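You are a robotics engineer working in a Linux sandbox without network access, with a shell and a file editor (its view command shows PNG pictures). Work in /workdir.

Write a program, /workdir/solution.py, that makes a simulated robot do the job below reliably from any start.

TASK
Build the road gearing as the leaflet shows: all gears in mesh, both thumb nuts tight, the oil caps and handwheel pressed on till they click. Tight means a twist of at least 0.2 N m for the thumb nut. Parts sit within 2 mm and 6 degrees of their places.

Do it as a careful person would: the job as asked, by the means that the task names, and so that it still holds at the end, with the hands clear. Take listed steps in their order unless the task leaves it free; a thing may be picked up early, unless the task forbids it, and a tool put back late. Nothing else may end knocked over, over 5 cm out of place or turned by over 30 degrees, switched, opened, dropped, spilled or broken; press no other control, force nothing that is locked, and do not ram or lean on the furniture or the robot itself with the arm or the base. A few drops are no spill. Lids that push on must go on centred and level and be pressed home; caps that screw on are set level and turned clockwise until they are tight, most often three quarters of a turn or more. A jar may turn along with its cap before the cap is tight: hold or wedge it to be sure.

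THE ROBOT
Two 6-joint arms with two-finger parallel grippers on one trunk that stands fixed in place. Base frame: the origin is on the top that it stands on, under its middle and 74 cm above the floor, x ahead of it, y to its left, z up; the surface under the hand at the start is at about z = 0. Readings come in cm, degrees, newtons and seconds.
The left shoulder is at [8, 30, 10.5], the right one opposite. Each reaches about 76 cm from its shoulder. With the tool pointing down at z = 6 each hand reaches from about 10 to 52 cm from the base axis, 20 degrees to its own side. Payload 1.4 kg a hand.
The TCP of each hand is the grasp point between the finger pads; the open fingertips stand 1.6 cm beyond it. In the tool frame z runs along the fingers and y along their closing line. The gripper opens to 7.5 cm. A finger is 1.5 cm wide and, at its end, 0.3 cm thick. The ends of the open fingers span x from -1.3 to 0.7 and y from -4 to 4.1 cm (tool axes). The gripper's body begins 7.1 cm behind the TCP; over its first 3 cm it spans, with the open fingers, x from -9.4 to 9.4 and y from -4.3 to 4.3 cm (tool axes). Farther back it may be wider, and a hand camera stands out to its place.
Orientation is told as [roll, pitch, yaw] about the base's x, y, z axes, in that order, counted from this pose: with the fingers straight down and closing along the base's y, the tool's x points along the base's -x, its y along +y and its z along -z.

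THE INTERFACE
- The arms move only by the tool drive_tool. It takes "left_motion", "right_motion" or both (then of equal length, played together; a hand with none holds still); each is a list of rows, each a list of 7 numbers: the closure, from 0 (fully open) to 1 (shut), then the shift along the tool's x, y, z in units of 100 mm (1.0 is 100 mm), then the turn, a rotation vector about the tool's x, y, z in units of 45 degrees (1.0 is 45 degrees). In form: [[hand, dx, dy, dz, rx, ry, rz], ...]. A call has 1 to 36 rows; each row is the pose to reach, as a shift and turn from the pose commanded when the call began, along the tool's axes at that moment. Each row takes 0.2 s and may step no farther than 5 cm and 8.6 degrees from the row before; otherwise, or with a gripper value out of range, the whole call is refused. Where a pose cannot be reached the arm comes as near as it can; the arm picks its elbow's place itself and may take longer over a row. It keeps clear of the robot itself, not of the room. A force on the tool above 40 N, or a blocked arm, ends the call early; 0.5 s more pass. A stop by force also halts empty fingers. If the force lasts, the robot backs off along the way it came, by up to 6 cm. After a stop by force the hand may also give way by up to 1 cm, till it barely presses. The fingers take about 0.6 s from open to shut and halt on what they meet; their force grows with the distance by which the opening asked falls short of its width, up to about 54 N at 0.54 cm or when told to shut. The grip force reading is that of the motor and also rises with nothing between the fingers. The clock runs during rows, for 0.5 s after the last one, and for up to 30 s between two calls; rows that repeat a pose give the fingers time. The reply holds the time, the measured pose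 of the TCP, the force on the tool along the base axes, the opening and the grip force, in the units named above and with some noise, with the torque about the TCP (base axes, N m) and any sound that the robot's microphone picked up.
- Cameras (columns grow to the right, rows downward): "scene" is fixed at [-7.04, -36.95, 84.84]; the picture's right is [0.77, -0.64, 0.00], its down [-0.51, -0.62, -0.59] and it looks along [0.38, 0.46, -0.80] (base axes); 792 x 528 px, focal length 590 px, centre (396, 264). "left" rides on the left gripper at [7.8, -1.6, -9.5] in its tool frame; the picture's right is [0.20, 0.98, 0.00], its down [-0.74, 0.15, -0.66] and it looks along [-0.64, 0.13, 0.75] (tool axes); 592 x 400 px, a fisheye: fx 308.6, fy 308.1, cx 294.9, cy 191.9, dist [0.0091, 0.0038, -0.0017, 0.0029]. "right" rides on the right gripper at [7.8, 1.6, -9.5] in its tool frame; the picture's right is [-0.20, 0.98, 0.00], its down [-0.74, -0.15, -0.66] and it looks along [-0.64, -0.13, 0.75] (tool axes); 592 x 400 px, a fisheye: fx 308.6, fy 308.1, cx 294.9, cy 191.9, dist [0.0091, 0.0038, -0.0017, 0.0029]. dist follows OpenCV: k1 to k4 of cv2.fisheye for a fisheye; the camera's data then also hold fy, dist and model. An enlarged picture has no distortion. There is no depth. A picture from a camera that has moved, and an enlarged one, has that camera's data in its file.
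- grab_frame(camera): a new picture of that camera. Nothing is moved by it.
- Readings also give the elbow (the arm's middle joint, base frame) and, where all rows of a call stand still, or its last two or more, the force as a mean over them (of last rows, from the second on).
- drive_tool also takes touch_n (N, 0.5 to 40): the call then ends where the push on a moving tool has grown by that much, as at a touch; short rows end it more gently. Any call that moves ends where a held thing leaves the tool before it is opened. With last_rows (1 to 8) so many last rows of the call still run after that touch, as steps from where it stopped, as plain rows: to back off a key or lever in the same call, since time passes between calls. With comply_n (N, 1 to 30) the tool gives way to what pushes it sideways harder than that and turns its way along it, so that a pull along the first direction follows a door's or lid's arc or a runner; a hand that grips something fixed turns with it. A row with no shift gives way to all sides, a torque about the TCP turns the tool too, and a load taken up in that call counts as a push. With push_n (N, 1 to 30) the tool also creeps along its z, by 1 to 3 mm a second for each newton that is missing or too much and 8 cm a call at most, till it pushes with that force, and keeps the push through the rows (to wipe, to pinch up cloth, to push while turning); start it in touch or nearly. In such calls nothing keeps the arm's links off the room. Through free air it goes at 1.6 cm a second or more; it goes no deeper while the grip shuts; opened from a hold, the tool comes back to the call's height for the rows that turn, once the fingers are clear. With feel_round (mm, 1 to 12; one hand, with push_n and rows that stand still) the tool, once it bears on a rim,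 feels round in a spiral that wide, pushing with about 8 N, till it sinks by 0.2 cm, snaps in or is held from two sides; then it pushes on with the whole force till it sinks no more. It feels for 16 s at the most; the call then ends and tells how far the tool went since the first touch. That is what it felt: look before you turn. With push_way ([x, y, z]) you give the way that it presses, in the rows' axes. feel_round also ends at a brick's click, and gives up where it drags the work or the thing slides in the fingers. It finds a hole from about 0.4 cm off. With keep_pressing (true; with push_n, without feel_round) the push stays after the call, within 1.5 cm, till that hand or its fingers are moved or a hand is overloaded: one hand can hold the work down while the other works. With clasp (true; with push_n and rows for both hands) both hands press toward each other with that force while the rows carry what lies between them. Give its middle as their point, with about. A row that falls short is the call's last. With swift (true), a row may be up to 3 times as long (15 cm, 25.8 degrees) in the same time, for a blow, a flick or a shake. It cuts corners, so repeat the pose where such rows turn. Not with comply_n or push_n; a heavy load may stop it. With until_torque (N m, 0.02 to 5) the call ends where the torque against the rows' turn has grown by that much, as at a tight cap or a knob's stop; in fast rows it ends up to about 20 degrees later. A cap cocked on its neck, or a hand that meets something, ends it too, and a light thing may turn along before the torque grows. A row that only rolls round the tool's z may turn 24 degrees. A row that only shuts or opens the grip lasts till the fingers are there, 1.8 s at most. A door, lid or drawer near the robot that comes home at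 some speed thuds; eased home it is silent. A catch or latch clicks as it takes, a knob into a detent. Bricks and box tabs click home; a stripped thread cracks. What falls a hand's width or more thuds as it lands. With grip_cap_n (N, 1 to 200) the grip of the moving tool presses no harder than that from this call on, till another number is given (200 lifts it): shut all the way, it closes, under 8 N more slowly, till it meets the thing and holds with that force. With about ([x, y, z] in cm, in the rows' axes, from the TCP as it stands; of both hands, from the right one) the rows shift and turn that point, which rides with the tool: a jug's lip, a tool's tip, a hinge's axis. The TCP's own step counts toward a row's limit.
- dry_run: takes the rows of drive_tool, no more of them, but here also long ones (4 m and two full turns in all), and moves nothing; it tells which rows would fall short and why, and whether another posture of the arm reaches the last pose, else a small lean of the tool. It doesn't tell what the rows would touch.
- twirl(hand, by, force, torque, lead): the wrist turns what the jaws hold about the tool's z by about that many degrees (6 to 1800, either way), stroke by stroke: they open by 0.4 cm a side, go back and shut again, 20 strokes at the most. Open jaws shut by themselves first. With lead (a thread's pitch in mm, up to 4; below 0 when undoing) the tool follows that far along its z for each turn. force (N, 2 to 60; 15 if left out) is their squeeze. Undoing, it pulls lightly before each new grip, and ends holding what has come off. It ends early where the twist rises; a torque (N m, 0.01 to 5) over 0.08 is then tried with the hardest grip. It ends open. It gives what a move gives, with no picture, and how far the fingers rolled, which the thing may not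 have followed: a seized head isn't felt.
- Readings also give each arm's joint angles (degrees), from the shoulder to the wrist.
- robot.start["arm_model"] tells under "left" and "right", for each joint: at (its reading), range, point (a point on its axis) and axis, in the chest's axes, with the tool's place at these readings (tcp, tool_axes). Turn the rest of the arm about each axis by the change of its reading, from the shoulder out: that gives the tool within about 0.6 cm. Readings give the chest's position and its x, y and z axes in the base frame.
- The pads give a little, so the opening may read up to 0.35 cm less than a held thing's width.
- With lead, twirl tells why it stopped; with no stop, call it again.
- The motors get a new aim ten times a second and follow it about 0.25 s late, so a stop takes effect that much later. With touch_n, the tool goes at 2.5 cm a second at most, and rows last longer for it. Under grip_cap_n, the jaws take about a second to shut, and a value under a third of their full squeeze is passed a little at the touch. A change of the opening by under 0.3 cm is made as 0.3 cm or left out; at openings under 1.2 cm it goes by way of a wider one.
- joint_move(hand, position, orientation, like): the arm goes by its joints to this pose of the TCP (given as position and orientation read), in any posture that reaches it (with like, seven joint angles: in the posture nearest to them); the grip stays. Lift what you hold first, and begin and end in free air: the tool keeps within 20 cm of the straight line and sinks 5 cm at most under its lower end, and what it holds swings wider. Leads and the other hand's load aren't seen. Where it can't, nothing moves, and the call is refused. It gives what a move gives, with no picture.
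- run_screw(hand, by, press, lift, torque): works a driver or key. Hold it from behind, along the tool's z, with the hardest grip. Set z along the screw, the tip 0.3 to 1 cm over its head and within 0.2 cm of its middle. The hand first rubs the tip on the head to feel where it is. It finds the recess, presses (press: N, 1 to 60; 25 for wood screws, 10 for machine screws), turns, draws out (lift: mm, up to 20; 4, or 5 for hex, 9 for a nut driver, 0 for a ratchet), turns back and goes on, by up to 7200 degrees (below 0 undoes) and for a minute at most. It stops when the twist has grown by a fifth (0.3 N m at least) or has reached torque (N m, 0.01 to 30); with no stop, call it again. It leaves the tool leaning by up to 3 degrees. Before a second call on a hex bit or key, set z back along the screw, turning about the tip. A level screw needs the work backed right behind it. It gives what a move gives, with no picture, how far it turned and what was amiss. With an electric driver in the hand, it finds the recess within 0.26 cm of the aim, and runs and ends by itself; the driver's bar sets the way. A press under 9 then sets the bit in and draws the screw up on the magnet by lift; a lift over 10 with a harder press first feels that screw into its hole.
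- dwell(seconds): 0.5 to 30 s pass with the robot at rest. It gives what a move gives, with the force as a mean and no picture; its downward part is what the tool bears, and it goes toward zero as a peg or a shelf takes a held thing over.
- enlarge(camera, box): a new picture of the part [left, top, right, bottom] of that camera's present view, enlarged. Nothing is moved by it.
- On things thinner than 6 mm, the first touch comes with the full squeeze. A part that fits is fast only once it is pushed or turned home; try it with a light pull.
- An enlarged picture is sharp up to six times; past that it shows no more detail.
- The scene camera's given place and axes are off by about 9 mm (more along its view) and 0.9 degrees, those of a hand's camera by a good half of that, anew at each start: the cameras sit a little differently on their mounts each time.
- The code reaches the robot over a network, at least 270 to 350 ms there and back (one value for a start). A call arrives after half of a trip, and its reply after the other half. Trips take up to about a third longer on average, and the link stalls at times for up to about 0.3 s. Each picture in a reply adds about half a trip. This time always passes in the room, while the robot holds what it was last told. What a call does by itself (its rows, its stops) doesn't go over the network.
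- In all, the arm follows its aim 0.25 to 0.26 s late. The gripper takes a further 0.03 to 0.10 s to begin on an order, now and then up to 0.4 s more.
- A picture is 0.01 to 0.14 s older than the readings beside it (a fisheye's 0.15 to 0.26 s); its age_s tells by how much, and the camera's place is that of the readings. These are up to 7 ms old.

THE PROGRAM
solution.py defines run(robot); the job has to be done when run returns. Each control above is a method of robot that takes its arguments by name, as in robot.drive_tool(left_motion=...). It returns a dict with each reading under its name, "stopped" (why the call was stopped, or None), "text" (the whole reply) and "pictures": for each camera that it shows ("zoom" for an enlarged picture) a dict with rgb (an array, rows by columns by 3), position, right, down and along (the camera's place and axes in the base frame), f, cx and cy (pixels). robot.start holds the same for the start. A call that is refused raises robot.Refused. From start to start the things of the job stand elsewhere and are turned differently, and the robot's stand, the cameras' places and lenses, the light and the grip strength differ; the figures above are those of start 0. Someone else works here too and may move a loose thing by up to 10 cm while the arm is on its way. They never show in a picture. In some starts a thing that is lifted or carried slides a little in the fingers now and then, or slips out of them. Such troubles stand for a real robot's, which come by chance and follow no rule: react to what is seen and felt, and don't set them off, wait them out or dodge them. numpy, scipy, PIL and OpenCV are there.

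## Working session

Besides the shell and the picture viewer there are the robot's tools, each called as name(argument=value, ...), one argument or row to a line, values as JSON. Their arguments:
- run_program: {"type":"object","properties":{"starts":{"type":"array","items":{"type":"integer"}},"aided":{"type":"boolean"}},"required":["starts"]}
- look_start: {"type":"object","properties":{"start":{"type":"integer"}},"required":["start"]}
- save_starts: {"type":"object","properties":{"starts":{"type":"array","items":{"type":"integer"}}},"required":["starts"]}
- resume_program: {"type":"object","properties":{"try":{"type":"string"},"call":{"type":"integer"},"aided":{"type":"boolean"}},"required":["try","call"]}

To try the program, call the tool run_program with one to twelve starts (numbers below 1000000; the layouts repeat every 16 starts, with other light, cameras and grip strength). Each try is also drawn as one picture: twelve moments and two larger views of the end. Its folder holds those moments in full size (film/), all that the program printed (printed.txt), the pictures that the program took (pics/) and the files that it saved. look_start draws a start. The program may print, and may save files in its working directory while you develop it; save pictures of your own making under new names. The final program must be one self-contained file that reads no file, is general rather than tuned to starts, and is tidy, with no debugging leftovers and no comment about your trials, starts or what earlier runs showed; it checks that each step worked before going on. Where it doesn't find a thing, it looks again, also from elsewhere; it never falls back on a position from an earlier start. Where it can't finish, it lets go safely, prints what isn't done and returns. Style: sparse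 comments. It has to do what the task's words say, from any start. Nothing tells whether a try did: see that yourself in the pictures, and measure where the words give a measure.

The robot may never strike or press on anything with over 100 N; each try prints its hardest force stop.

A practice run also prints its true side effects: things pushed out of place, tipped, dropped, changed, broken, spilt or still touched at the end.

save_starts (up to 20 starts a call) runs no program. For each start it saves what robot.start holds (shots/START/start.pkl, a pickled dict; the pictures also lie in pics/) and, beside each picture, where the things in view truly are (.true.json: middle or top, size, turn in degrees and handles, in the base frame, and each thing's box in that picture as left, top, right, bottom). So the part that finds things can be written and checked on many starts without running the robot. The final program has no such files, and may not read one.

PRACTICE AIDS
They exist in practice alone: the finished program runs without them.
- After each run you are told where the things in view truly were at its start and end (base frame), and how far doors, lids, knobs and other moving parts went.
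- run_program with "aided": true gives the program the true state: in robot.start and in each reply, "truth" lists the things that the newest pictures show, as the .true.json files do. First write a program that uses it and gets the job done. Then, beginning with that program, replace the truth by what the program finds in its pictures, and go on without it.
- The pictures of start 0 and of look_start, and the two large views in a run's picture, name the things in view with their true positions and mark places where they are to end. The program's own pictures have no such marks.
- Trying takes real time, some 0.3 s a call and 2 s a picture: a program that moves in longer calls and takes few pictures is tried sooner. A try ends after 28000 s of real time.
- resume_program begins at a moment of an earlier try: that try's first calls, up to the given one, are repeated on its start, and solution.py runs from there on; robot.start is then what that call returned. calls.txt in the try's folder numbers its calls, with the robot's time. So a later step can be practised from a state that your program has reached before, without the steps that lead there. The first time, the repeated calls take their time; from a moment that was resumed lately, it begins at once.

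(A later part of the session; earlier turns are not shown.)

```bash
cd /workdir && cat src/50_arm.py
```

```text
# ---------------------------------------------------------------- an arm

ERROR_SPREAD = np.array([0.02, 0.012, 0.025, 0.045, 0.045, 0.045] + [0.55] * 3 + [0.007] * 3 + [1.8, 1.8, 1.0])
MODEL_NOISE = np.diag([0.1] * 3 + [0.25 * DEG] * 3) ** 2
LAG, CAUTION, UNREACHED = 0.2 * DEG, 0.8, 'out of reach'
STIFFNESS = 100 * np.array([80, 80, 80, 10, 10, 10.0])


class Arm:
    """One arm. Its poses are true ones in the world; error holds the joints' offsets, the camera's and the stand's."""

    def __init__(self, robot, name):
        self.robot, self.name, self.reply = robot, name, robot.start
        model = robot.start['arm_model'][name]
        self.root = pose(p=np.add([*model['point'][0][:2], model['point'][1][2]], [0, 0, robot.start['chest position'][2]]))
        span = np.array(model['range'], float)[[0, 1, 3, 4, 5, 6]] - np.array([0, 0, 0, 0, 90, 0])[:, None]
        span *= np.sign([model['axis'][0][2], 1, 1, 1, 1, 1])[:, None]
        self.low, self.high = span.min(1) * DEG, span.max(1) * DEG
        self.low[2] = max(self.low[2], BEND + 8 * DEG)
        self.first = View(robot.start['pictures'][name])
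        self.lens = inv(self.reading()) @ self.first.read
        self.station = np.eye(4)
        self.error, self.spread = np.zeros(15), np.diag(ERROR_SPREAD ** 2)
        self.sightings, self.mount_seen = [], None
        self.fix = np.eye(4)
        self.command = self.reading()
        self.opening, self.squeeze = FULL_GAP, None
        self.load = self.hold = self.held_gap = None
        self.clicked, self.shunned, self.caution, self.beside = False, [], CAUTION, Solid([])

    def get(self, key):
        return np.array(self.reply[f'{self.name}_{key}'], float)

    def reading(self):
        roll, pitch, yaw = self.get('orientation') * DEG
        return pose(spin(EZ, yaw) @ spin(EY, pitch) @ spin(EX, roll) @ DOWN, self.get('position'))

    def read_joints(self, T):
        return pose_to_joints(inv(self.root) @ T)

    @property
    def q(self):
        return self.read_joints(self.reading())

    @property
    def gap(self):
        return float(self.get('finger_gap'))

    def base(self, error=None):
        return self.station @ self.root @ pose(p=(self.error if error is None else error)[12:])

    def mount(self, error=None):
        return twist((self.error if error is None else error)[6:12]) @ self.lens

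    def forward(self, q, error=None):
        return self.base(error) @ joints_to_pose(q + (self.error if error is None else error)[:6])

    def inverse(self, T):
        return pose_to_joints(inv(self.base()) @ T) - self.error[:6]

    def slack(self, q):
        return np.nan_to_num(np.minimum(q - self.low, self.high - q).min(-1), nan=-1.0)

    @property
    def T(self):
        return self.forward(self.q) @ self.fix

    def strain(self, q, point, force):
        """How far beyond q the soft joints must aim for a point of the tool to push with that force."""
        here = apply(self.forward(q), point)
        return np.stack([(apply(self.forward(q + 1e-5 * d), point) - here) @ force for d in np.eye(6)], -1) / (1e-5 * STIFFNESS)

    def camera_misfit(self, error, q, T):
        return untwist(inv(T) @ self.forward(q, error) @ self.mount(error))

    def calibrate(self):
        q, T, root = (np.array(a) for a in zip(*self.sightings))

        def residuals(e):
            r = (root @ self.camera_misfit(e, q, T)[..., None])[..., 0]
            r = r / np.maximum(1, norm(r) / 4)[:, None] ** 0.5
            seen = [] if self.mount_seen is None else self.mount_seen[1] @ (e[6:12] - self.mount_seen[0])
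            return np.concatenate([r.ravel(), e / ERROR_SPREAD, seen])
        for _ in range(3):
            r = residuals(self.error)
            J = np.stack([(residuals(self.error + 1e-5 * d) - r) / 1e-5 for d in np.eye(15)], 1)
            self.spread = np.linalg.inv(J.T @ J)
            self.error = self.error - self.spread @ J.T @ r

    def sight_fingers(self, views):
        """Learns the camera's place from the open fingers, which stand still while the ground changes."""
        view = copy.copy(views[0])
        view.img, view.T = np.mean([v.img for v in views], 0), self.lens
        view.hidden, view.tensors = np.zeros_like(view.hidden), {}
        z = np.concatenate([np.linspace(1.35, -1.0, 16), np.linspace(-1.35, -3.5, 20)])
        edge = [np.stack([0.6 + 0 * z, FULL_GAP / 2 + finger_thickness(z + dz), z + dz], 1) for dz in (0, 0.01)]
        X = np.concatenate([edge[0], grid([0.55], FULL_GAP / 2 + np.array([0.02, 0.08, 0.14]), [TIP])])
        D = np.concatenate([unit(edge[1] - edge[0]), np.tile(-EY, (3, 1))])
        c = Contour(np.concatenate([X, X * [1, -1, 1]]), np.concatenate([D, D * [-1, 1, -1]]))
        T = search(view, np.eye(4), np.eye(4), c, [1.6, 1.6, 1.6, 0, 0, 0], 4000)
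        fit = refine(view, T, np.eye(4), np.diag(2 * ERROR_SPREAD[6:12]) ** 2, lambda _: c, [3, 2, 1.5], np.eye(4), 0.5)
        if fit.support > 0.7:
            self.mount_seen = untwist(inv(fit.T)), np.linalg.cholesky(np.linalg.inv(fit.cov)).T
        return fit

    def camera_doubt(self, q):
        T = self.forward(q) @ self.mount()
        J = np.stack([self.camera_misfit(self.error + 1e-5 * d, q, T) / 1e-5 for d in np.eye(15)], 1)
        return J @ self.spread @ J.T + MODEL_NOISE

    def picture(self, box=None):
        if box is None:
            view = View(self.robot.grab_frame(camera=self.name)['pictures'][self.name], self)
        else:
            view = View(self.robot.enlarge(camera=self.name, box=[int(round(b)) for b in box])['pictures']['zoom'], self)
        view.q = self.read_joints(view.read @ inv(self.lens))
        view.T = self.forward(view.q) @ self.fix @ self.mount()
        return view

    def zoom(self, centre, radius):
        """An enlarged picture of a ball in the world, or None where it is out of view."""
        view = self.first
        view.T = self.T @ self.mount()
        size = np.array([view.w, view.h])
        uv, half = view.project(centre), np.clip(radius * view.scale(centre), 40, view.h / 2 - 1)
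        if not view.inside(uv, 3):
            return None
        uv = np.clip(uv, half, size - half)
        return self.picture([*(uv - half), *(uv + half)])

    def shade(self, view):
        """Marks as hidden what the hand and its load cover in one of its own views."""
        tool = view.T @ inv(self.mount())
        for X in [*hand_hulls(self.gap), *(self.load.kind.solid.at(self.hold).corners() if self.load else ())]:
            view.paint(view.hidden, apply(tool, X), 0.012 * view.f[0])
        return view

    def localise(self, view):
        """Corrects the view and the arm's pose by the bed plate, if enough of it shows. Gives the doubt that is left."""
        doubt = 2 * self.camera_doubt(view.q)
        vague = np.sqrt(np.trace(doubt[3:, 3:])) > 2.1 * DEG
        believed, view.T = view.T, self.forward(view.q) @ self.mount()
        rough = find_bed(view, [0, 0], 22, yaws(3, 13, -12)) if vague else None
        fit = sight_bed(view, doubt, [40, 25, 14, 7, 4, 2.5, 2] if vague else [12, 6, 3.5, 2.5, 2], np.eye(4) if rough is None else rough)
        log('  bed', fit.count, fit.support)
        if fit.count < (200 if vague else 20) or fit.support < (0.7 if vague else 0.5 if fit.count < 50 else 0.35):
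            view.T = believed
            return doubt
        if fit.count > 140 and all(np.abs(view.q - s[0]).max() > 6 * DEG for s in self.sightings):
            self.sightings.append((view.q, fit.T, np.linalg.cholesky(np.linalg.inv(MODEL_NOISE + 4 * fit.cov)).T))
            self.calibrate()
        self.seen_at(view, fit.T)
        return 4 * fit.cov

    def seen_at(self, view, T):
        view.T, self.fix = T, inv(self.forward(view.q)) @ T @ inv(self.mount())

    def rows(self, poses):
        steps = untwist(inv(self.command) @ np.array(poses))
        wide = np.flatnonzero(norm(steps[:, 3:]) > 165 * DEG)
        return [[float(x) for x in (1 - self.opening / FULL_GAP, *(s[:3] / 10), *(s[3:] / (45 * DEG)))]
                for s in (steps[:wide[0]] if len(wide) else steps)]

    def drive(self, poses, **options):
        """Plays poses (as the robot reads them), one a row. Returns why it stopped, or None."""
        poses = list(poses)
        if self.squeeze is not None:
            options['grip_cap_n'] = self.squeeze
        while poses:
            rows = self.rows(poses[:36])
            self.reply = self.robot.drive_tool(**{f'{self.name}_motion': rows}, **options)
            self.command, poses = poses[len(rows) - 1], poses[len(rows):]
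            self.clicked |= any(sound in str(self.reply.get('heard')) for sound in ('snap', 'click'))
            stopped = self.reply['stopped'] or (UNREACHED if UNREACHED in self.reply['text'] else None)
            if stopped:
                log('  stopped:', stopped[:150], self.get('contact_force'))
                self.command = self.reading()
            if stopped == UNREACHED:
                self.caution = min(self.caution + 0.4, 2.0)
            if self.load and self.gap < self.held_gap - 0.5:
                raise Trouble(f'the {self.load.kind.name} slipped out of the fingers')
            if stopped:
                return stopped
        return None

    def play(self, path, pace=3.5, rest=1, **options):
        """Follows a dense path of joint readings, easing in and out; pace is in cm a row."""
        poses = self.root @ joints_to_pose(path)
        hops = untwist(inv(poses[:-1]) @ poses[1:])
        effort = np.maximum(norm(hops[:, :3]) / pace, norm(hops[:, 3:]) / min(7.5 * DEG, pace * 4 * DEG))
        length = np.concatenate([[0], np.cumsum(effort + 1e-9)])
        n = int(np.ceil(length[-1])) + (2 if length[-1] > 1.5 else 0)
        speed = np.minimum(np.minimum(np.arange(1, n + 1), np.arange(n, 0, -1)) / 2, 1)
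        marks = np.cumsum(speed) / speed.sum() * length[-1]
        q = np.stack([np.interp(marks, length, path[:, j]) for j in range(6)], 1)
        poses = list(self.root @ joints_to_pose(q))
        return self.drive(poses + poses[-1:] * rest, **options)

    def follow(self, path, pace, learn=0.45, **options):
        """Plays a path a little ahead of the joints' friction, and learns from where a free move comes to rest."""
        lead = LAG * np.clip(np.diff(path, axis=0) / np.abs(np.diff(path, axis=0)).max(1, initial=1e-9)[:, None] * 12, -1, 1)
        stopped = self.play(np.vstack([self.read_joints(self.command), path[1:] + lead]), pace, **options)
        if learn and not stopped:
            felt = self.root @ joints_to_pose(self.q + lead[-1])
            self.command = self.command @ twist(learn * untwist(inv(self.command) @ felt))
        return stopped

    def travel(self, stops, pace=3.5):
        """Goes by joints through the given joint readings."""
        self.fix = np.eye(4)
        stopped = self.follow(joint_path([self.q, *stops]), pace)
        if stopped:
            raise Trouble(f'the {self.name} arm was stopped: {stopped}')

    def trace(self, poses, pace=1.5, **options):
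        """Goes through true poses that lie close together."""
        path = self.inverse(np.array(poses) @ inv(self.fix))
        if self.slack(path).min() < 0:
            raise Trouble(f'the {self.name} arm is at its limit')
        return self.follow(path, pace, **options)

    def move(self, *stops, pace=1.5, **options):
        """Goes in straight lines through true poses."""
        return self.trace(line([self.T, *stops]), pace, **options)

    def lift(self, by):
        """Goes straight up, as far as the joints allow."""
        poses = shifted(self.T, np.linspace(0, by, 24)[:, None] * EZ)
        poses = poses[np.cumprod(self.slack(self.inverse(poses @ inv(self.fix))) > 0) > 0]
        if len(poses) > 1:
            self.trace(poses, 1.0, learn=0)

    def sink(self, T, pace, **options):
        """Goes plumb down to T, without righting what it is off to the side."""
        return self.trace(line([shifted(T, max((self.T - T)[2, 3], 0.1) * EZ), T]), pace, **options)

    def approach(self, T, points, within=0.06, tries=3):
        """Comes down on T till points of the tool are where they belong, with the joints lagging as they will farther down."""
        for _ in range(tries):
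            stopped = self.move(shifted(T, 0.6 * EZ), learn=0) or self.sink(T, 0.5, learn=0.75)
            if stopped:
                self.shunned.append(self.inverse(T))
                raise Trouble(f'the {self.name} arm was stopped: {stopped}')
            if np.max(norm((apply(self.T, points) - apply(T, points)) * [1, 1, 0.3])) < within:
                break

    def lean(self, q, point, forces):
        """Aims beyond the joint readings q, so that a point of the tool pushes down with these forces in turn."""
        return self.drive([self.root @ joints_to_pose(q + self.strain(q, point, -f * EZ)) for f in forces])

    def grip(self, opening, squeeze=None):
        self.opening, self.squeeze = float(np.clip(opening, 0, FULL_GAP)), squeeze or self.squeeze
        return self.drive([self.command] * 2)


def joint_path(stops, step=1.5 * DEG):
    path = [np.array(stops[:1])]
    for a, b in zip(stops, stops[1:]):
        path.append(np.linspace(a, b, int(np.abs(b - a).max() / step) + 2)[1:])
    return np.concatenate(path)


def line(stops, step=0.4):
    poses = [stops[0]]
    for a, b in zip(stops, stops[1:]):
        d = untwist(inv(a) @ b)
        poses += list(a @ twist(np.linspace(0, d, int(max(norm(d[:3]), 12 * norm(d[3:])) / step) + 2)[1:]))
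    return np.array(poses)
```

```bash
cd /workdir && cat src/55_plan.py; cat exp/devlib.py; cat exp/drops.py; cat exp/full.py
```

```text
# ---------------------------------------------------------------- planning

PAD = np.array([0.02, 0.0, 1.0])
SPINS = pose(spin(EZ, around(24)))
FINGER_GUARD = np.array([[-0.6, 0, 0, 0.8], [-3.4, 0.6, -2.8, 0.9], [0.1, 0.5, -2.6, 0.9], [-5.2, 0.9, -5.3, 1.5], [0, 1.4, -5.6, 1.2],
                         [-8.7, 1.9, -6.3, 0.6]])
BODY_GUARD = np.array([[-7.7, 3.1, -7.8, 1], [-0.9, 2.7, -7.8, 1.4], [-7.4, 0.7, -8.3, 2.5], [-4.4, 0.5, -8.4, 3.3], [-5, 0, -16.6, 3]])
LENS_GUARD = np.array([[9.3, 1.4, -11.4, 0.5], [8.5, 2.3, -11.2, 0.9]])
FOOT_GUARD = np.array([0.85, 7.75, 4.8])


@dataclass(eq=False)
class Part:
    kind: object
    T: np.ndarray
    seat: object = None
    sure: bool = False
    moves: int = 0

    @property
    def centre(self):
        return apply(self.T, self.kind.middle)


@dataclass(eq=False)
class Seat:
    """A part's place: its foot begins to engage at the height entry and comes to rest at z."""
    kind: object
    y: float
    z: float
    entry: float
    part: Part = None
    done: bool = False
    presses: int = 0

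    @property
    def T(self):
        return pose(p=[0, self.y, self.z])


@dataclass
class Grasps:
    """Tool poses in a part's frame, with the width held, a cost and the pitch in degrees for each."""
    G: np.ndarray
    width: np.ndarray
    cost: np.ndarray
    pitch: np.ndarray


@functools.cache
def grasps_of(kind):
    rows = []
    if kind is BRIDGE:
        for y, yaw, pitch, back in itertools.product((0.5, 3.0, -2.0), (90, -90), range(-30, 31, 6), (-0.5, -0.1, 0.3, 0.5)):
            R = tool_pose([0, 0, 0], yaw * DEG, pitch * DEG)[:3, :3]
            rows.append((pose(R, [0, y, 0.45] - R @ (PAD + back * EZ)), 2.4, abs(y - 0.5) / 2 + 2 * back + 1, pitch))
    else:
        for (k, z), pitch, back in itertools.product(enumerate(kind.grips), np.arange(-90, 91, 6), (0, 0.22, 0.42)):
            R = tool_pose([0, 0, 0], 0, pitch * DEG)[:3, :3]
            rows.append((pose(R, z * EZ - R @ (PAD + back * EZ)), kind.width(z), 0.7 * k + 2 * back, pitch))
    fits = [(kind.solid.distance(apply(G, balls(w + 0.7)[:, :3])) - balls(w + 0.7)[:, 3]).min() > 0.12 for G, w, *_ in rows]
    return Grasps(*(np.array(column) for column in zip(*itertools.compress(rows, fits))))


@functools.cache
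def sized_balls(gap):
    return hand_balls(gap)


def balls(gap):
    return sized_balls(round(float(gap), 1))


def to_segment(P, a, b):
    a, b = np.asarray(a, float)[..., None, :], np.asarray(b, float)[..., None, :]
    t = np.clip(((P - a) * (b - a)).sum(-1) / ((b - a) ** 2).sum(-1), 0, 1)
    return norm(P - a - t[..., None] * (b - a))


def to_box(P, half):
    return norm(np.maximum(np.abs(P) - half, 0))


def self_room(arm, q, gap):
    """How far the joint readings q keep the hand beyond the margin that the robot keeps to its own body."""
    half = np.concatenate([FINGER_GUARD + [0, gap / 2, 0, 0], BODY_GUARD])
    hand = np.concatenate([half, half * [1, -1, 1, 1], LENS_GUARD * [1, np.sign(arm.lens[1, 3]), 1, 1]])
    root, r, rooms = arm.root[:3, 3], np.append(hand[:, 3], np.full(8, 4.7)), []
    for Q, allowance in ((q, 0.0), (q + arm.error[:6], 0.5)):
        limbs, P = limb_points(Q), apply(joints_to_pose(Q), hand[:, :3])
        own = np.min([to_box(P + root[2] * EZ, FOOT_GUARD) - 3.2, to_box(P @ spin(EZ, Q[:, 0]) - EX, [0.6, 3.8, 0.6]) - 2.3,
                      to_segment(P, (SHOULDER + 0.4) * ring(Q[:, 0]), limbs[:, 2]) - 4.4], 0)
        P = np.concatenate([P, limbs[:, 2:]], 1) + root
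        other = P - root * [1, -1, 0]
        rest = np.min([to_box(other, FOOT_GUARD) - 3.2, corner_distance(norm(other[..., :2]) - 4.1, np.abs(other[..., 2] - root[2]) - 0.6) - 2.3,
                       corner_distance(norm(P[..., :2]) - 5.1, P[..., 2] - 5.6),
                       to_segment(P, [0.3, 0, 8.7], [-17, 0, 70]) - 3.4], 0)
        rooms += [d.min(1) + allowance for d in (own - hand[:, 3], rest - r, norm(P[:, -8:, :2]) - 8.6)]
    return np.min(rooms, 0) - arm.caution


def room(arm, q, solid, gap, laden=False):
    """Spare room of the arm (and its load) at joint readings q; more is asked far from the pads."""
    hand = balls(gap)
    if laden and arm.load:
        hand = np.concatenate([hand, np.pad(apply(arm.hold, arm.load.kind.skin), ((0, 0), (0, 1)))])
    need = hand[:, 3] + 0.08 + 0.07 * norm(hand[:, :3] - PAD) * (hand[:, 3] > 0)
    spare = (solid.distance(apply(arm.forward(q), hand[:, :3]), 8.5) - need).min(1)
    limbs = apply(arm.base(), limb_points(q + arm.error[:6]))
    return np.minimum(spare, solid.distance(limbs, 9.0).min(1) - 5.5)


def stand_solid(arm):
    """The arm's column, its foot plate and the mast."""
    x, y, z = arm.root[:3, 3]
    mast = Solid([drum(5.4, 0, 4), drum(4.6, 4, 10), rod(np.array([1, 0, 5.0]), np.array([-16, 0, 70.0]), 2.8, 0), slab([-12, 0, 68], [4, 6, 4])])
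    return (Solid([drum(4.6, -z, 2), slab([0, 0, 0.2 - z], [3.9, 10.2, 0.2])]) + mast.at(pose(p=[-x, -y, -z]))).at(arm.base())


def rod(a, b, radius, beyond):
    return pose(aligning(EZ, unit(b - a)), (a + b) / 2), np.array([radius, radius, norm(b - a) / 2 + beyond, radius])


def arm_solid(arm, q=None):
    q = arm.q if q is None else q
    true = q + arm.error[:6]
    limbs, bend = limb_points(true), true[1] + true[2]
    crook = limbs[2] + 6 * (np.sin(bend) * EZ - np.cos(bend) * ring(true[0]))
    shoulder, elbow, crook, wrist, hand = apply(arm.base(), [SHOULDER * ring(true[0]), limbs[2], crook, limbs[7], limbs[9]])
    return (Solid([rod(shoulder, elbow, 4.6, 3), rod(elbow, crook, 5.8, 3.8), rod(crook, wrist, 5, 3.5), rod(wrist, hand, 5, 3)])
            + Solid([slab([-4.4, 0, -11.5], [5.6, 5.5, 7]), slab([-2.2, 0, -1.5], [3.2, 4.6, 3.2]),
                     slab([5, 0, -11], [5.5, 3.5, 3])]).at(arm.forward(q)))


def reach_costs(arm, poses, solid, gaps, lifts, give=0.0):
    """For each tool pose, a cost (inf if it can't be) of standing there and at the given lifts above it."""
    cost, solid = np.zeros(len(poses)), solid + arm.beside
    for level, lift in enumerate(lifts):
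        alive = np.flatnonzero(cost < np.inf)
        q = arm.inverse(pose(p=np.multiply.outer(np.broadcast_to(lift, len(poses))[alive], EZ)) @ poses[alive])
        slack = arm.slack(q)
        for bad in arm.shunned:
            slack[np.abs(q - bad).max(1) < 9 * DEG] = 0
        stretch = np.clip(1 - q[:, 2] / (70 * DEG), 0, 1)
        cost[alive] += np.where(slack > 3.5 * DEG, np.clip(1 - slack / (14 * DEG), 0, 1) * 0.8 + 0.5 * stretch, np.inf)
        alive, q = alive[slack > 3.5 * DEG], q[slack > 3.5 * DEG]
        for gap in np.unique(gaps[alive]):
            pick = gaps[alive] == gap
            own, spare = self_room(arm, q[pick], gap) + 2 * give, room(arm, q[pick], solid, gap)
            cost[alive[pick]] += np.where((own > 0) & (spare > 0), np.clip(1 - own / 3, 0, 1) * 1.5
                                          + np.clip(1 - spare / (0.8 if level else 0.4), 0, 1), np.inf)
    return cost


def find_route(arm, goal, solid, margin=1.3):
    """Joint readings to pass on a clear way to goal, or None. Near its ends the way may be as narrow as they are."""
    ends, gap = np.array([arm.q, goal]), max(arm.gap, arm.opening)
    at_ends, own_at_ends, corners = room(arm, ends, solid, gap, True), self_room(arm, ends, gap), [[0, 0, 1.6], [8, 0, -10], [-9, 0, -8]]

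    def clear(Q, ease):
        P = apply(arm.forward(Q), corners)
        away = np.stack([norm(P - end).max(1) for end in apply(arm.forward(ends), corners)], 1)
        need = np.minimum((at_ends - 0.15 + 0.2 * ease * away).min(1), margin * ease ** 0.5)
        own = np.minimum((own_at_ends - 0.3 + 0.15 * ease * away).min(1), 2.0 * ease ** 0.5)
        return (self_room(arm, Q, gap) > own) & (room(arm, Q, solid, gap, True) > need)

    T, rng = arm.forward(ends), np.random.default_rng(0)
    lifted = [arm.inverse(S) for d in (3, 7) for S in (shifted(T, d * EZ), T @ pose(p=-d * EZ))]
    stops = [Q - angle * DEG * np.eye(6)[1] for Q in [ends] + lifted for angle in ((10, 22, 36) if Q is ends else (0, 16))]
    share, spread = rng.uniform(-0.3, 1.3, (500, 1)).clip(0, 1), rng.uniform(0.3, 1.3, (500, 1))
    strewn = ends[0] + share * (goal - ends[0]) + spread * rng.normal([0, -14, -8, 0, 0, 0], [14, 14, 14, 25, 22, 25], (500, 6)) * DEG
    for count, ease in ((0, 1.0), (200, 1.0), (500, 0.25)):
        nodes = np.concatenate(stops + [strewn[:count]])
        nodes = nodes[arm.slack(nodes) > DEG]
        nodes = np.concatenate([ends, nodes[clear(nodes, ease)]])
        lengths, passed = (np.abs(nodes[:, None] - nodes) * [1.5, 2, 1.5, 1, 1, 1]).max(2) + 0.1, set()
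        for _ in range(400):
            before, route = dijkstra(lengths, indices=1, return_predecessors=True)[1], [0]
            while before[route[-1]] >= 0:
                route.append(before[route[-1]])
            if len(route) == 1:
                break
            for a, b in zip(route, route[1:]):
                path = joint_path(nodes[[a, b]], 2 * DEG)[1:]
                if (a, b) not in passed and not (clear(path[::4], ease).all() and clear(path, ease).all()):
                    lengths[a, b] = lengths[b, a] = np.inf
                    break
                passed.add((a, b))
            else:
                return list(nodes[route[1:]])
    return None


import pickle, time, os, traceback, signal, threading
BORN, LAST, LIMIT = time.time(), [time.time()], [4500]
class Overdue(BaseException): pass
def watchdog(*a):
    if time.time() - LAST[0] > 400 or time.time() - BORN > LIMIT[0]:
        log('WATCHDOG', ''.join(traceback.format_stack(a[1])[-8:])); save(); os._exit(3)
def guard():
    try: signal.signal(signal.SIGALRM, watchdog); signal.setitimer(signal.ITIMER_REAL, 10, 10)
    except ValueError:
        import sys; me = threading.get_ident()
        def loop():
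            while True: time.sleep(10); watchdog(0, sys._current_frames()[me])
        threading.Thread(target=loop, daemon=True).start()
LOG, JOB = [], [None]
def log(*a):
    if a[0] == 'TROUBLE': a = (*a, [f'{f.name}:{f.lineno}' for f in traceback.extract_tb(a[1].__traceback__)][1:])
    with open('log.txt', 'a') as f: print(*[(np.round(np.asarray(x, float), 2) + 0).tolist() if isinstance(x, (np.ndarray, float, np.floating)) or isinstance(x, list) and x and isinstance(x[0], float) else x for x in a], file=f)
def note(tag, v, kind=None, fit=None):
    if tag in ('identify',): return
    job = JOB[0]; arm = v.arm; d = dict(tag=tag, f=v.f, c=v.c, k=v.k, T=v.T, read=v.read, q=getattr(v, 'q', None), kind=kind and kind.name, fit=fit and fit.T, score=fit and fit.score, call=job and job.robot.n)
    same = next((e for e in LOG[-8:] if e.get('id') == id(v) and e['sum'] == float(v.img[::9, ::9].sum())), None)
    d.update(id=id(v), sum=float(v.img[::9, ::9].sum()), rgb=same['rgb'] if same else cv2.imencode('.jpg', v.img.astype(np.uint8), [1, 95, cv2.IMWRITE_JPEG_SAMPLING_FACTOR, cv2.IMWRITE_JPEG_SAMPLING_FACTOR_444])[1])
    if arm: d.update(h=arm.name, gap=arm.gap, tool=arm.T, mount=arm.mount(), lens=arm.lens, hold=arm.hold, load=arm.load and arm.load.kind.name)
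    if job: d.update(parts=[(p.kind.name, p.T, bool(p.seat)) for p in job.parts])
    LOG.append(d)
    if tag != 'guess': log('   #%d' % (len(LOG) - 1), tag)
def save():
    pickle.dump(LOG, open('log.pkl', 'wb'))
class Counted:
    def __init__(self, robot, n=0): guard(); self.r, self.n, self.start, self.Refused, self.t, self.last = robot, n, robot.start, robot.Refused, 0, None
    def __getattr__(self, name):
        f = getattr(self.r, name)
        def call(**k):
            self.n += 1; LAST[0] = time.time(); out = f(**k); LAST[0] = time.time(); self.t = out.get('t', self.t); self.last = out
            if out.get('heard'): log('   HEARD', out['heard'], 'call', self.n)
            return out
        return call
KINDS_BY_NAME = {k.name: k for k in KIT}
class Pk(pickle.Pickler):
    def persistent_id(self, o):
        if isinstance(o, Counted): return 'robot'
        if isinstance(o, (Turned, Bridge)): return 'kind:' + o.name
        if isinstance(o, type) and globals().get(o.__name__) is o: return 'cls:' + o.__name__
        if isinstance(o, np.ndarray) and o.ndim == 3 and o.size > 500000: return 'cells' if o.dtype == float else 'img:%d:%d' % o.shape[:2]
def checkpoint(job, name):
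    for a in job.arms: a.reply = {k: v for k, v in a.reply.items() if k != 'pictures'}
    job.calls = job.robot.n
    Pk(open(f'state_{name}.pkl', 'wb')).dump(job); log('CHECKPOINT', name, 'call', job.robot.n, 't', job.robot.t, 'real', round(time.time() - BORN))
def restore(robot, path):
    class Up(pickle.Unpickler):
        def persistent_load(self, p):
            if p == 'cells': m = np.arange(-256, 257) * .25; return np.stack([*np.meshgrid(m, m), np.zeros((513, 513))], -1)
            if p[:4] == 'img:': return np.zeros((*map(int, p.split(':')[1:]), 3), np.float32)
            return robot if p == 'robot' else KINDS_BY_NAME[p[5:]] if p[:5] == 'kind:' else globals()[p[4:]]
    job = Up(open(path, 'rb')).load()
    for a in job.arms: a.__dict__.setdefault('caution', CAUTION)
    job.__dict__.setdefault('refuted', []); job.__dict__.setdefault('block', np.eye(4))
    return job
# practice harness: lets go of parts on purpose, to have dropped parts to work on
DROP, RNG = dict(at=None), [None]
def y0_of(job): return min((9.4, 4.4, -.6), key=lambda y: abs(y + job.arms[0].station[1, 3]))
_note = note
def note(tag, v, kind=None, fit=None):
    n = len(LOG); _note(tag, v, kind, fit)
    if len(LOG) > n and JOB[0].robot.last and 'truth' in JOB[0].robot.last:
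        LOG[-1].update(truth=JOB[0].robot.last['truth'], y0=y0_of(JOB[0]), case=DROP.get('case'), hidden=cv2.imencode('.png', v.hidden)[1])
def true_pose(job, t):
    k = KINDS_BY_NAME[t['name']]; c = np.add(t['centre'], [-25.5, -y0_of(job) - .05, 0])
    if k is BRIDGE: return pose(spin(EZ, (t['yaw'] + 90) * DEG), c - [0, 0, .74])
    return pose(spin(EZ, t['yaw'] * DEG) @ spin(EY, t['tilt'] * DEG), c) @ pose(p=-k.middle)
def stray(job, kind, without=None):
    for t in job.robot.last.get('truth', []):
        if t['name'] == kind.name and all(norm(apply(true_pose(job, t), kind.middle) - p.centre) > 1.2 for p in job.parts if p.kind is kind and p is not without): return t
_drive = Arm.drive
def drive(self, poses, **o):
    poses = list(poses)
    if self.load and DROP['at'] and len(poses) > 4:
        skip, share = DROP['at']
        if skip: DROP['at'] = skip - 1, share
        else:
            DROP['at'] = None; k = min(int(share * (len(poses) - 1)), 32); poses = poses[:k + 3]; rows = self.rows(poses)
            for r in rows[k:]: r[0] = 1 - (self.gap + .8) / FULL_GAP
            self.reply = self.robot.drive_tool(**{f'{self.name}_motion': rows}); self.command = poses[len(rows) - 1]
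            self.drive([self.command] * 2) if False else None
            DROP['from'] = self.forward(self.read_joints(poses[min(k + 1, len(poses) - 1)])) @ self.hold
            log('DROP', self.load.kind.name, 'row', k, 'share', share, 'at', apply(DROP['from'], self.load.kind.middle))
            raise Trouble(f'the {self.load.kind.name} slipped out of the fingers')
    return _drive(self, poses, **o)
Arm.drive = drive
def arm_drop():
    r = RNG[0]; DROP['at'] = (0, r.uniform(.5, .9)) if r.random() < .3 else (1, r.uniform(.1, 1))
def inventory(job): log('PARTS', [(p.kind.name, p.centre.round(1).tolist(), 'lies' if lies(p.kind, p.T) else '') for p in job.parts if not p.seat], 'missing', [k.name for k in job.missing()])
_complete = Job.complete
def complete(self, seat):
    k = self.seats.index(seat); checkpoint(self, k)
    if k == 0: inventory(self)
    _complete(self, seat)
Job.complete = complete
def run(robot):
    robot = Counted(robot)
    try:
        if robot.start.get('t', 0) > 5:
            job = restore(robot, open('/workdir/resume.txt').read().strip()); robot.n = job.calls
            robot.start = dict(pickle.load(open(os.path.dirname(open('/workdir/resume.txt').read().strip()) + '/start.pkl', 'rb')))
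            pickle.dump(robot.start, open('start.pkl', 'wb'))
        else:
            job = Job(robot); pickle.dump({k: v for k, v in robot.start.items()}, open('start.pkl', 'wb'))
        JOB[0] = job
        job.build(); checkpoint(job, 'end')
        log('END', 'ALL DONE' if all(s.done for s in job.seats) else 'NOT DONE', 't', robot.t, 'calls', robot.n)
    except Exception: log(traceback.format_exc())
    save(); signal.setitimer(signal.ITIMER_REAL, 0)
```

```bash
cd /workdir && cp -r src bak/src_f && cat exp/dc.py exp/rs.py exp/d1.py exp/t1.py && cat src/25_solid.py | sed -n 1,60p
```

```text
# loader for the drop cases
from rs import *
def true_T(t,y0):
    k=KINDS_BY_NAME[t['name']]; c=np.add(t['centre'],[-25.5,-y0-.05,0])
    if k is BRIDGE: return pose(spin(EZ,(t['yaw']+90)*DEG),c-[0,0,.74])
    return pose(spin(EZ,t['yaw']*DEG)@spin(EY,t['tilt']*DEG),c)@pose(p=-k.middle)
def cases(runs=('024_start1','024_start4','024_start12','024_start5')):
    out=[]
    for run in runs:
        L=load('/workdir/runs/'+run); by={}
        for i,d in enumerate(L):
            if d.get('case'): by.setdefault(d['case'][0],[]).append(d)
        for k,ds in by.items():
            c=ds[-1]['case']; out.append(dict(run=run,id=k,kind=KINDS_BY_NAME[c[1]],near=c[2],t=c[3] if len(c)>3 else None,T=true_T(c[3],ds[-1]['y0']) if len(c)>3 else None,
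                wide=next((d for d in ds if d['tag']=='wide'),None),scene=next((d for d in ds if d['tag']=='scene'),None),close=[d for d in ds if d['tag']=='close']))
    return out
def dview(job,d):
    v=setup(job,d); v.hidden=cv2.imdecode(d['hidden'],0); return v
# offline restore of a checkpoint
from dev import *
import dev
class R0:
    Refused=RuntimeError
def state(run,k):
    g=vars(dev)
    class Up(pickle.Unpickler):
        def persistent_load(self, p):
            if p == 'cells': m = np.arange(-256, 257) * .25; return np.stack([*np.meshgrid(m, m), np.zeros((513, 513))], -1)
            if p[:4] == 'img:': return np.zeros((*map(int, p.split(':')[1:]), 3), np.float32)
            return R0 if p == 'robot' else KINDS_BY_NAME[p[5:]] if p[:5] == 'kind:' else g[p[4:]]
    job=Up(open(f'/workdir/runs/{run}/state_{k}.pkl','rb')).load()
    for a in job.arms: a.__dict__.setdefault('caution', CAUTION)
    job.__dict__.setdefault('refuted', [])
    return job
def setup(job,d):
    """put the job in the state of log entry d, give the view"""
    v=view_of(d); job.parts=[Part(KINDS_BY_NAME[n],T,seat=s or None) for n,T,s in d['parts']]
    if 'h' in d:
        arm=v.arm=job.arms[d['h']=='right']
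        for a in job.arms: a.load=None
        arm.reply=dict(arm.reply); arm.reply[arm.name+'_finger_gap']=d['gap']; arm.hold=d['hold']
        if d['load']: 
            c=[p for p in job.parts if p.kind.name==d['load'] and not p.seat]; arm.load=c[0] if c else None
    return v
def drop_case(job, seat):
    parts = job.loose(seat.kind)
    if not parts: return False
    part = parts[RNG[0].integers(len(parts))]; kind = part.kind
    if lies(kind, part.T) and not part.sure: job.inspect(part)
    plan = job.plan([part], seat)
    if plan is None: log('NOPLAN', kind.name); return False
    part = plan.part; kind = part.kind; arm = plan.arm; arm_drop()
    try:
        if not job.fetch(plan): DROP['at'] = None; return True
        job.go(arm, arm.inverse(shifted(plan.place, (seat.entry - seat.z + 1.5 if plan.seat else 3) * EZ)))
        DROP['at'] = None; job.put_away(arm); return True
    except Trouble as e:
        if 'slipped' not in str(e): raise
    finally: DROP['at'] = None
    near = (arm.T @ arm.hold)[:3, 3] * [1, 1, 0]; arm.load = None; job.parts.remove(part); DROP['case'] = (len(LOG), kind.name, near)
    arm.grip(3); arm.lift(2)
    t = None
    with contextlib.suppress(Trouble):
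        arm = job.stand_over(near, 26); v = arm.shade(arm.picture()); note('wide', v); t = stray(job, kind)
    for a in job.arms: job.park(a)
    with job.arms_aside(): v = job.scene_view(); note('scene', v); t = t or stray(job, kind)
    if t is None: log('CASE', kind.name, 'NOT SEEN'); DROP['case'] = None; return False
    part.T = true_pose(job, t); job.parts.append(part); eye = None
    log('CASE', kind.name, 'centre', part.centre, 'tilt', t['tilt'], 'yaw', t['yaw'], 'rolled', norm(part.centre[:2] - near[:2]))
    DROP['case'] = (*DROP['case'], t)
    for k in range(3):
        with contextlib.suppress(Trouble):
            aim = part.centre + RNG[0].normal(0, .7, 3)
            arm = job.stand_over(aim, 24 if kind is BRIDGE else 18, shun=eye); eye = (arm.T @ arm.mount())[:3, 3]
            job.sight(arm); v = arm.picture() if kind is BRIDGE else arm.zoom(aim, kind.extent + 4)
            if v: note('close', arm.shade(v))
    DROP['case'] = None; part.sure = False; save()
    return True
def run(robot):
    robot = Counted(robot); job = JOB[0] = Job(robot); RNG[0] = np.random.default_rng(int(abs(robot.start['left_position'][0]) * 1000))
    pickle.dump({k: v for k, v in robot.start.items()}, open('start.pkl', 'wb')); LIMIT[0] = 4400; building = True
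    try:
        job.survey(); checkpoint(job, 0)
        for k, seat in enumerate(job.seats):
            for _ in range(1 + (seat.kind in (WHEEL, BRIDGE, NUT, FINAL)) + (not building)):
                if time.time() - BORN > 3300: break
                try: drop_case(job, seat)
                except (Trouble, ValueError) as why: log('TROUBLE', why); job.recover(seat)
            if time.time() - BORN > 3300: break
            if building and not (seat.kind is NUT or seat.kind is CAP or seat.kind is WHEEL):
                try:
                    for _ in range(5):
                        if seat.part is None: job.advance(seat)
                    seat.done = building = seat.part is not None
                except (Trouble, ValueError) as why:
                    log('TROUBLE', why); job.recover(seat); building = seat.part is not None
                    with contextlib.suppress(Trouble):
                        if job.laden(): job.put_away(job.laden())
                if not building: log('GIVEUP', k)
            if job.laden(): a = job.laden(); job.parts.remove(a.load); a.load = None; a.grip(5)
    except Exception: log(traceback.format_exc())
    save(); signal.setitimer(signal.ITIMER_REAL, 0)
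# mock run of the whole job with vision stubbed out by the truth
import sys,os; from mock import make
from lay import things as _things
D=f'/tmp/mk{os.getpid()}'; os.makedirs(D,exist_ok=True); os.chdir(D)
G=globals(); exec(compile(open('/workdir/solution.py').read(),'/workdir/solution.py','exec'),G)
LIMIT[0]=1e9
def locate(view,kind,T,*a,**k): return Fit(T,None,1,100,.6)
def tooth_phase(*a): return 0,1
Lookout.sight=lambda *a:None
def note(*a): pass
def checkpoint(*a): pass
def truth(s):
    L=_things(s); y0=max(t['centre'][1] for t in L if t['name']=='pillar')+21.95 if sum(t['name']=='pillar' for t in L)==2 else {5:4.4}.get(s,-.6 if s in(4,6,9,11,14,15) else 9.4)
    y0={5:4.4}.get(s,-.6 if s in(4,6,9,11,14,15) else 9.4); out=[]
    extra=pickle.load(open(f'/workdir/runs/016_start{s}/scene.pkl','rb'))['views'][0]['reply']['truth'] if os.path.exists(f'/workdir/runs/016_start{s}') else []
    for t in L+extra:
        k=KINDS_BY_NAME[t['name']]; c=np.add(t['centre'],[-25.5,-y0-.05,0])
        if k in(AXLE,PILLAR) or any(p.kind is k and norm(c-p.centre)<1.2 for p in out): continue
        if k is BRIDGE: T=pose(spin(EZ,(t['yaw']+90)*DEG),[c[0],c[1],t['foot_top_z'][0]])
        elif t['tilt']>20: T=pose(spin(EZ,t['yaw']*DEG)@spin(EY,t['tilt']*DEG),c)@pose(p=-k.middle)
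        else: T=pose(p=[c[0],c[1],t['foot_top_z'][0]])
        out.append(Part(k,T))
    return out,y0
def survey(self):
    self.parts,y0=truth(S)
    for a in self.arms: a.station=pose(p=[-25.5,-y0,0])
    B=self.block=pose(p=[7.5,-25.4,0]); self.rest=pose(p=[11,.45,0])
    self.furniture=BED+BLOCK.solid.at(B)+REST.at(self.rest)+LEAFLET.at(pose(p=[24.5,.6,0]))
    self.parts+=[Part(k,pose(p=p)) for k,f in((AXLE,BLOCK.axles),(PILLAR,BLOCK.pillars)) for p in apply(B,f)]
    if WHEEL in self.missing(): self.parts.append(Part(WHEEL,pose(p=[17,-28.9,2])))
    rng=np.random.default_rng(S)
    for _ in range(200):
        for k in self.missing():
            T=pose(p=[rng.uniform(-15,22),rng.uniform(-38,30),0])@postures(k)[k is CAP][rng.integers(len(postures(k)[k is CAP]))]
            if (self.furniture+self.things()+stand_solid(self.arms[0])+stand_solid(self.arms[1])).distance(apply(T,k.skin)).min()>1.5: self.parts.append(Part(k,T)); log('INVENTED',k.name)
    m=np.arange(-256,257)*.25; self.cells=np.stack([*np.meshgrid(m,m),np.zeros((513,513))],-1)
    self.bare=self.in_range(self.cells)&((self.furniture+self.things()).distance(self.cells+.1*EZ)>.5)
    self.set_fence(); self.mind_each_other()
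    for a in self.arms: a.travel([a.inverse(tool_pose(a.T[:3,3]+[-8,0,3],0,-5*DEG)),self.stance(a)])
Lookout.survey=survey
def search(self,kind): raise SystemExit('search '+kind.name)
Lookout.search=search
_grip=Arm.grip
def grip(self,opening,squeeze=None):
    R=self.robot.r; R.width[self.name]=0
    if opening==0: R.width[self.name]=WIDTH[0]-.1
    R.r[self.name+'_moment']=[0,0,.4*(squeeze==200)]
    return _grip(self,opening,squeeze)
Arm.grip=grip; WIDTH=[0]
_f=Hands.fetch
def fetch(self,plan): WIDTH[0]=plan.width; return _f(self,plan)
Hands.fetch=fetch
_st=Job.start_thread
def start_thread(self,*a): _st(self,*a); return True
Job.start_thread=start_thread
_tr=Arm.trace; N=[0]
def atrace(self,*a,**k):
    r=_tr(self,*a,**k)
    if 'until_torque' in k:
        N[0]+=1
        if N[0]%11==0: return 'torque'
    return r
Arm.trace=atrace
_sc=Job.screw
def screw(self,seat): WIDTH[0]=2.72; N[0]=0; _sc(self,seat)
Job.screw=screw
_lean=Arm.lean
def lean(self,q,p,f): self.clicked=max(f)>3; return _lean(self,q,p,np.multiply(f,.1 if max(f)>3 else .7))
Arm.lean=lean
_plan=Hands.plan
def plan(self,parts,seat):
    r=_plan(self,parts,seat)
    if r is None:
        Pk(open(f'/tmp/noplan_{S}.pkl','wb')).dump(self)
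        for p in parts:
            g=grasps_of(p.kind); so=self.solid(p)
            log('WHY',p.kind.name,p.centre,'axis',p.T[:3,2],'takes',[(w.arm.name,sorted(set(g.pitch[w.cost<np.inf].tolist()))) for w in self.takes(p,so)],'puts',[(a.name,sorted(set(g.pitch[way_to_hold(a,p.kind,seat.T,so,seat.entry-seat.z+1.5,.8).cost<np.inf].tolist()))) for a in self.arms])
    return r
Hands.plan=plan
_fr=find_route
def find_route(arm,goal,solid,margin=1.3):
    r=_fr(arm,goal,solid,margin)
    if r is None:
        E=np.array([arm.q,goal]); log('WHY route',arm.name,E/DEG,arm.forward(goal)[:3,3],'room',room(arm,E,solid,max(arm.gap,arm.opening),True),'own',self_room(arm,E),'slack',arm.slack(E)/DEG)
        Pk(open(f'/tmp/noroute_{S}.pkl','wb')).dump((arm,goal,solid,margin))
    return r
for S in map(int,sys.argv[1:]):
    open('log.txt','w').close(); t=time.time()
    try: run(make(G,S))
    except SystemExit as e: log('EXIT',e)
    os.system(f'cp log.txt /tmp/mock_{S}.txt'); print('== start',S,round(time.time()-t),flush=True)
    os.system("grep -E -A14 'TROUBLE.*Traceback|^Traceback|WATCHDOG' log.txt | grep -v '^  ' | head -5; echo relays $(grep -c RELAY log.txt); grep -E 'RESCUE|TROUBLE|EXIT|END|WHY' log.txt | uniq | head -5 | cut -c1-160")
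# ---------------------------------------------------------------- solids

def slab(middle, half, corner=0.0):
    """An upright box with rounded corners, as a row of a Solid."""
    return pose(p=middle), np.array([*half, corner], float)


def drum(radius, low, high, x=0.0, y=0.0):
    return slab([x, y, (low + high) / 2], [radius, radius, (high - low) / 2], radius)


class Solid:
    """A union of slabs."""

    def __init__(self, slabs):
        self.slabs = list(slabs)
        self.T = np.array([s[0] for s in self.slabs]).reshape(-1, 4, 4)
        self.size = np.array([s[1] for s in self.slabs]).reshape(-1, 4)

    def __add__(self, other):
        return Solid(self.slabs + other.slabs)

    def at(self, T):
        return Solid(zip(T @ self.T, self.size))

    def widened(self, by):
        return Solid(zip(self.T, np.maximum(self.size + by * np.array([1, 1, 0, 1]), 0)))

    def corners(self):
        for T, (x, y, z, r) in zip(self.T, self.size):
            n = ring(around(12) + 0.26)
            rim = np.sign(n) * [x - r, y - r, 0] + 1.03 * r * n
            yield apply(T, np.concatenate([rim - z * EZ, rim + z * EZ]))

    def distance(self, X, far=6.0):
        """Signed distance of the points X, up to far."""
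        P = np.asarray(X, np.float32).reshape(-1, 3).T.copy()
        out = np.full(P.shape[1], far, np.float32)
        reach = (np.abs(self.T[:, :3, :3]) @ self.size[:, :3, None])[..., 0] + far
        low, high = self.T[:, :3, 3] - reach, self.T[:, :3, 3] + reach
        for k in np.flatnonzero((low < P.max(1)).all(1) & (high > P.min(1)).all(1)):
            near = np.flatnonzero((P[2] < high[k, 2]) & (P[1] > low[k, 1]) & (P[1] < high[k, 1])
                                  & (P[0] > low[k, 0]) & (P[0] < high[k, 0]))
            T, (x, y, z, r) = self.T[k].astype(np.float32), self.size[k].astype(np.float32)
            a, b, c = np.abs(T[:3, :3].T @ (P[:, near] - T[:3, 3:]))
            out[near] = np.minimum(out[near], corner_distance(corner_distance(a - x + r, b - y + r) - r, c - z))
        return out.reshape(np.shape(X)[:-1])


def corner_distance(a, b):
    return np.sqrt(np.maximum(a, 0) ** 2 + np.maximum(b, 0) ** 2) + np.minimum(np.maximum(a, b), 0)


# ---------------------------------------------------------------- the hand, in the tool frame

FULL_GAP, TIP, FRONT = 7.5, 1.6, 0.63


def finger_back(z):
    return np.interp(z, [-5.4, -4.8, -3.7, -2, 0, TIP], [-9.6, -7.5, -5.6, -3.7, -1.9, -0.55])
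```

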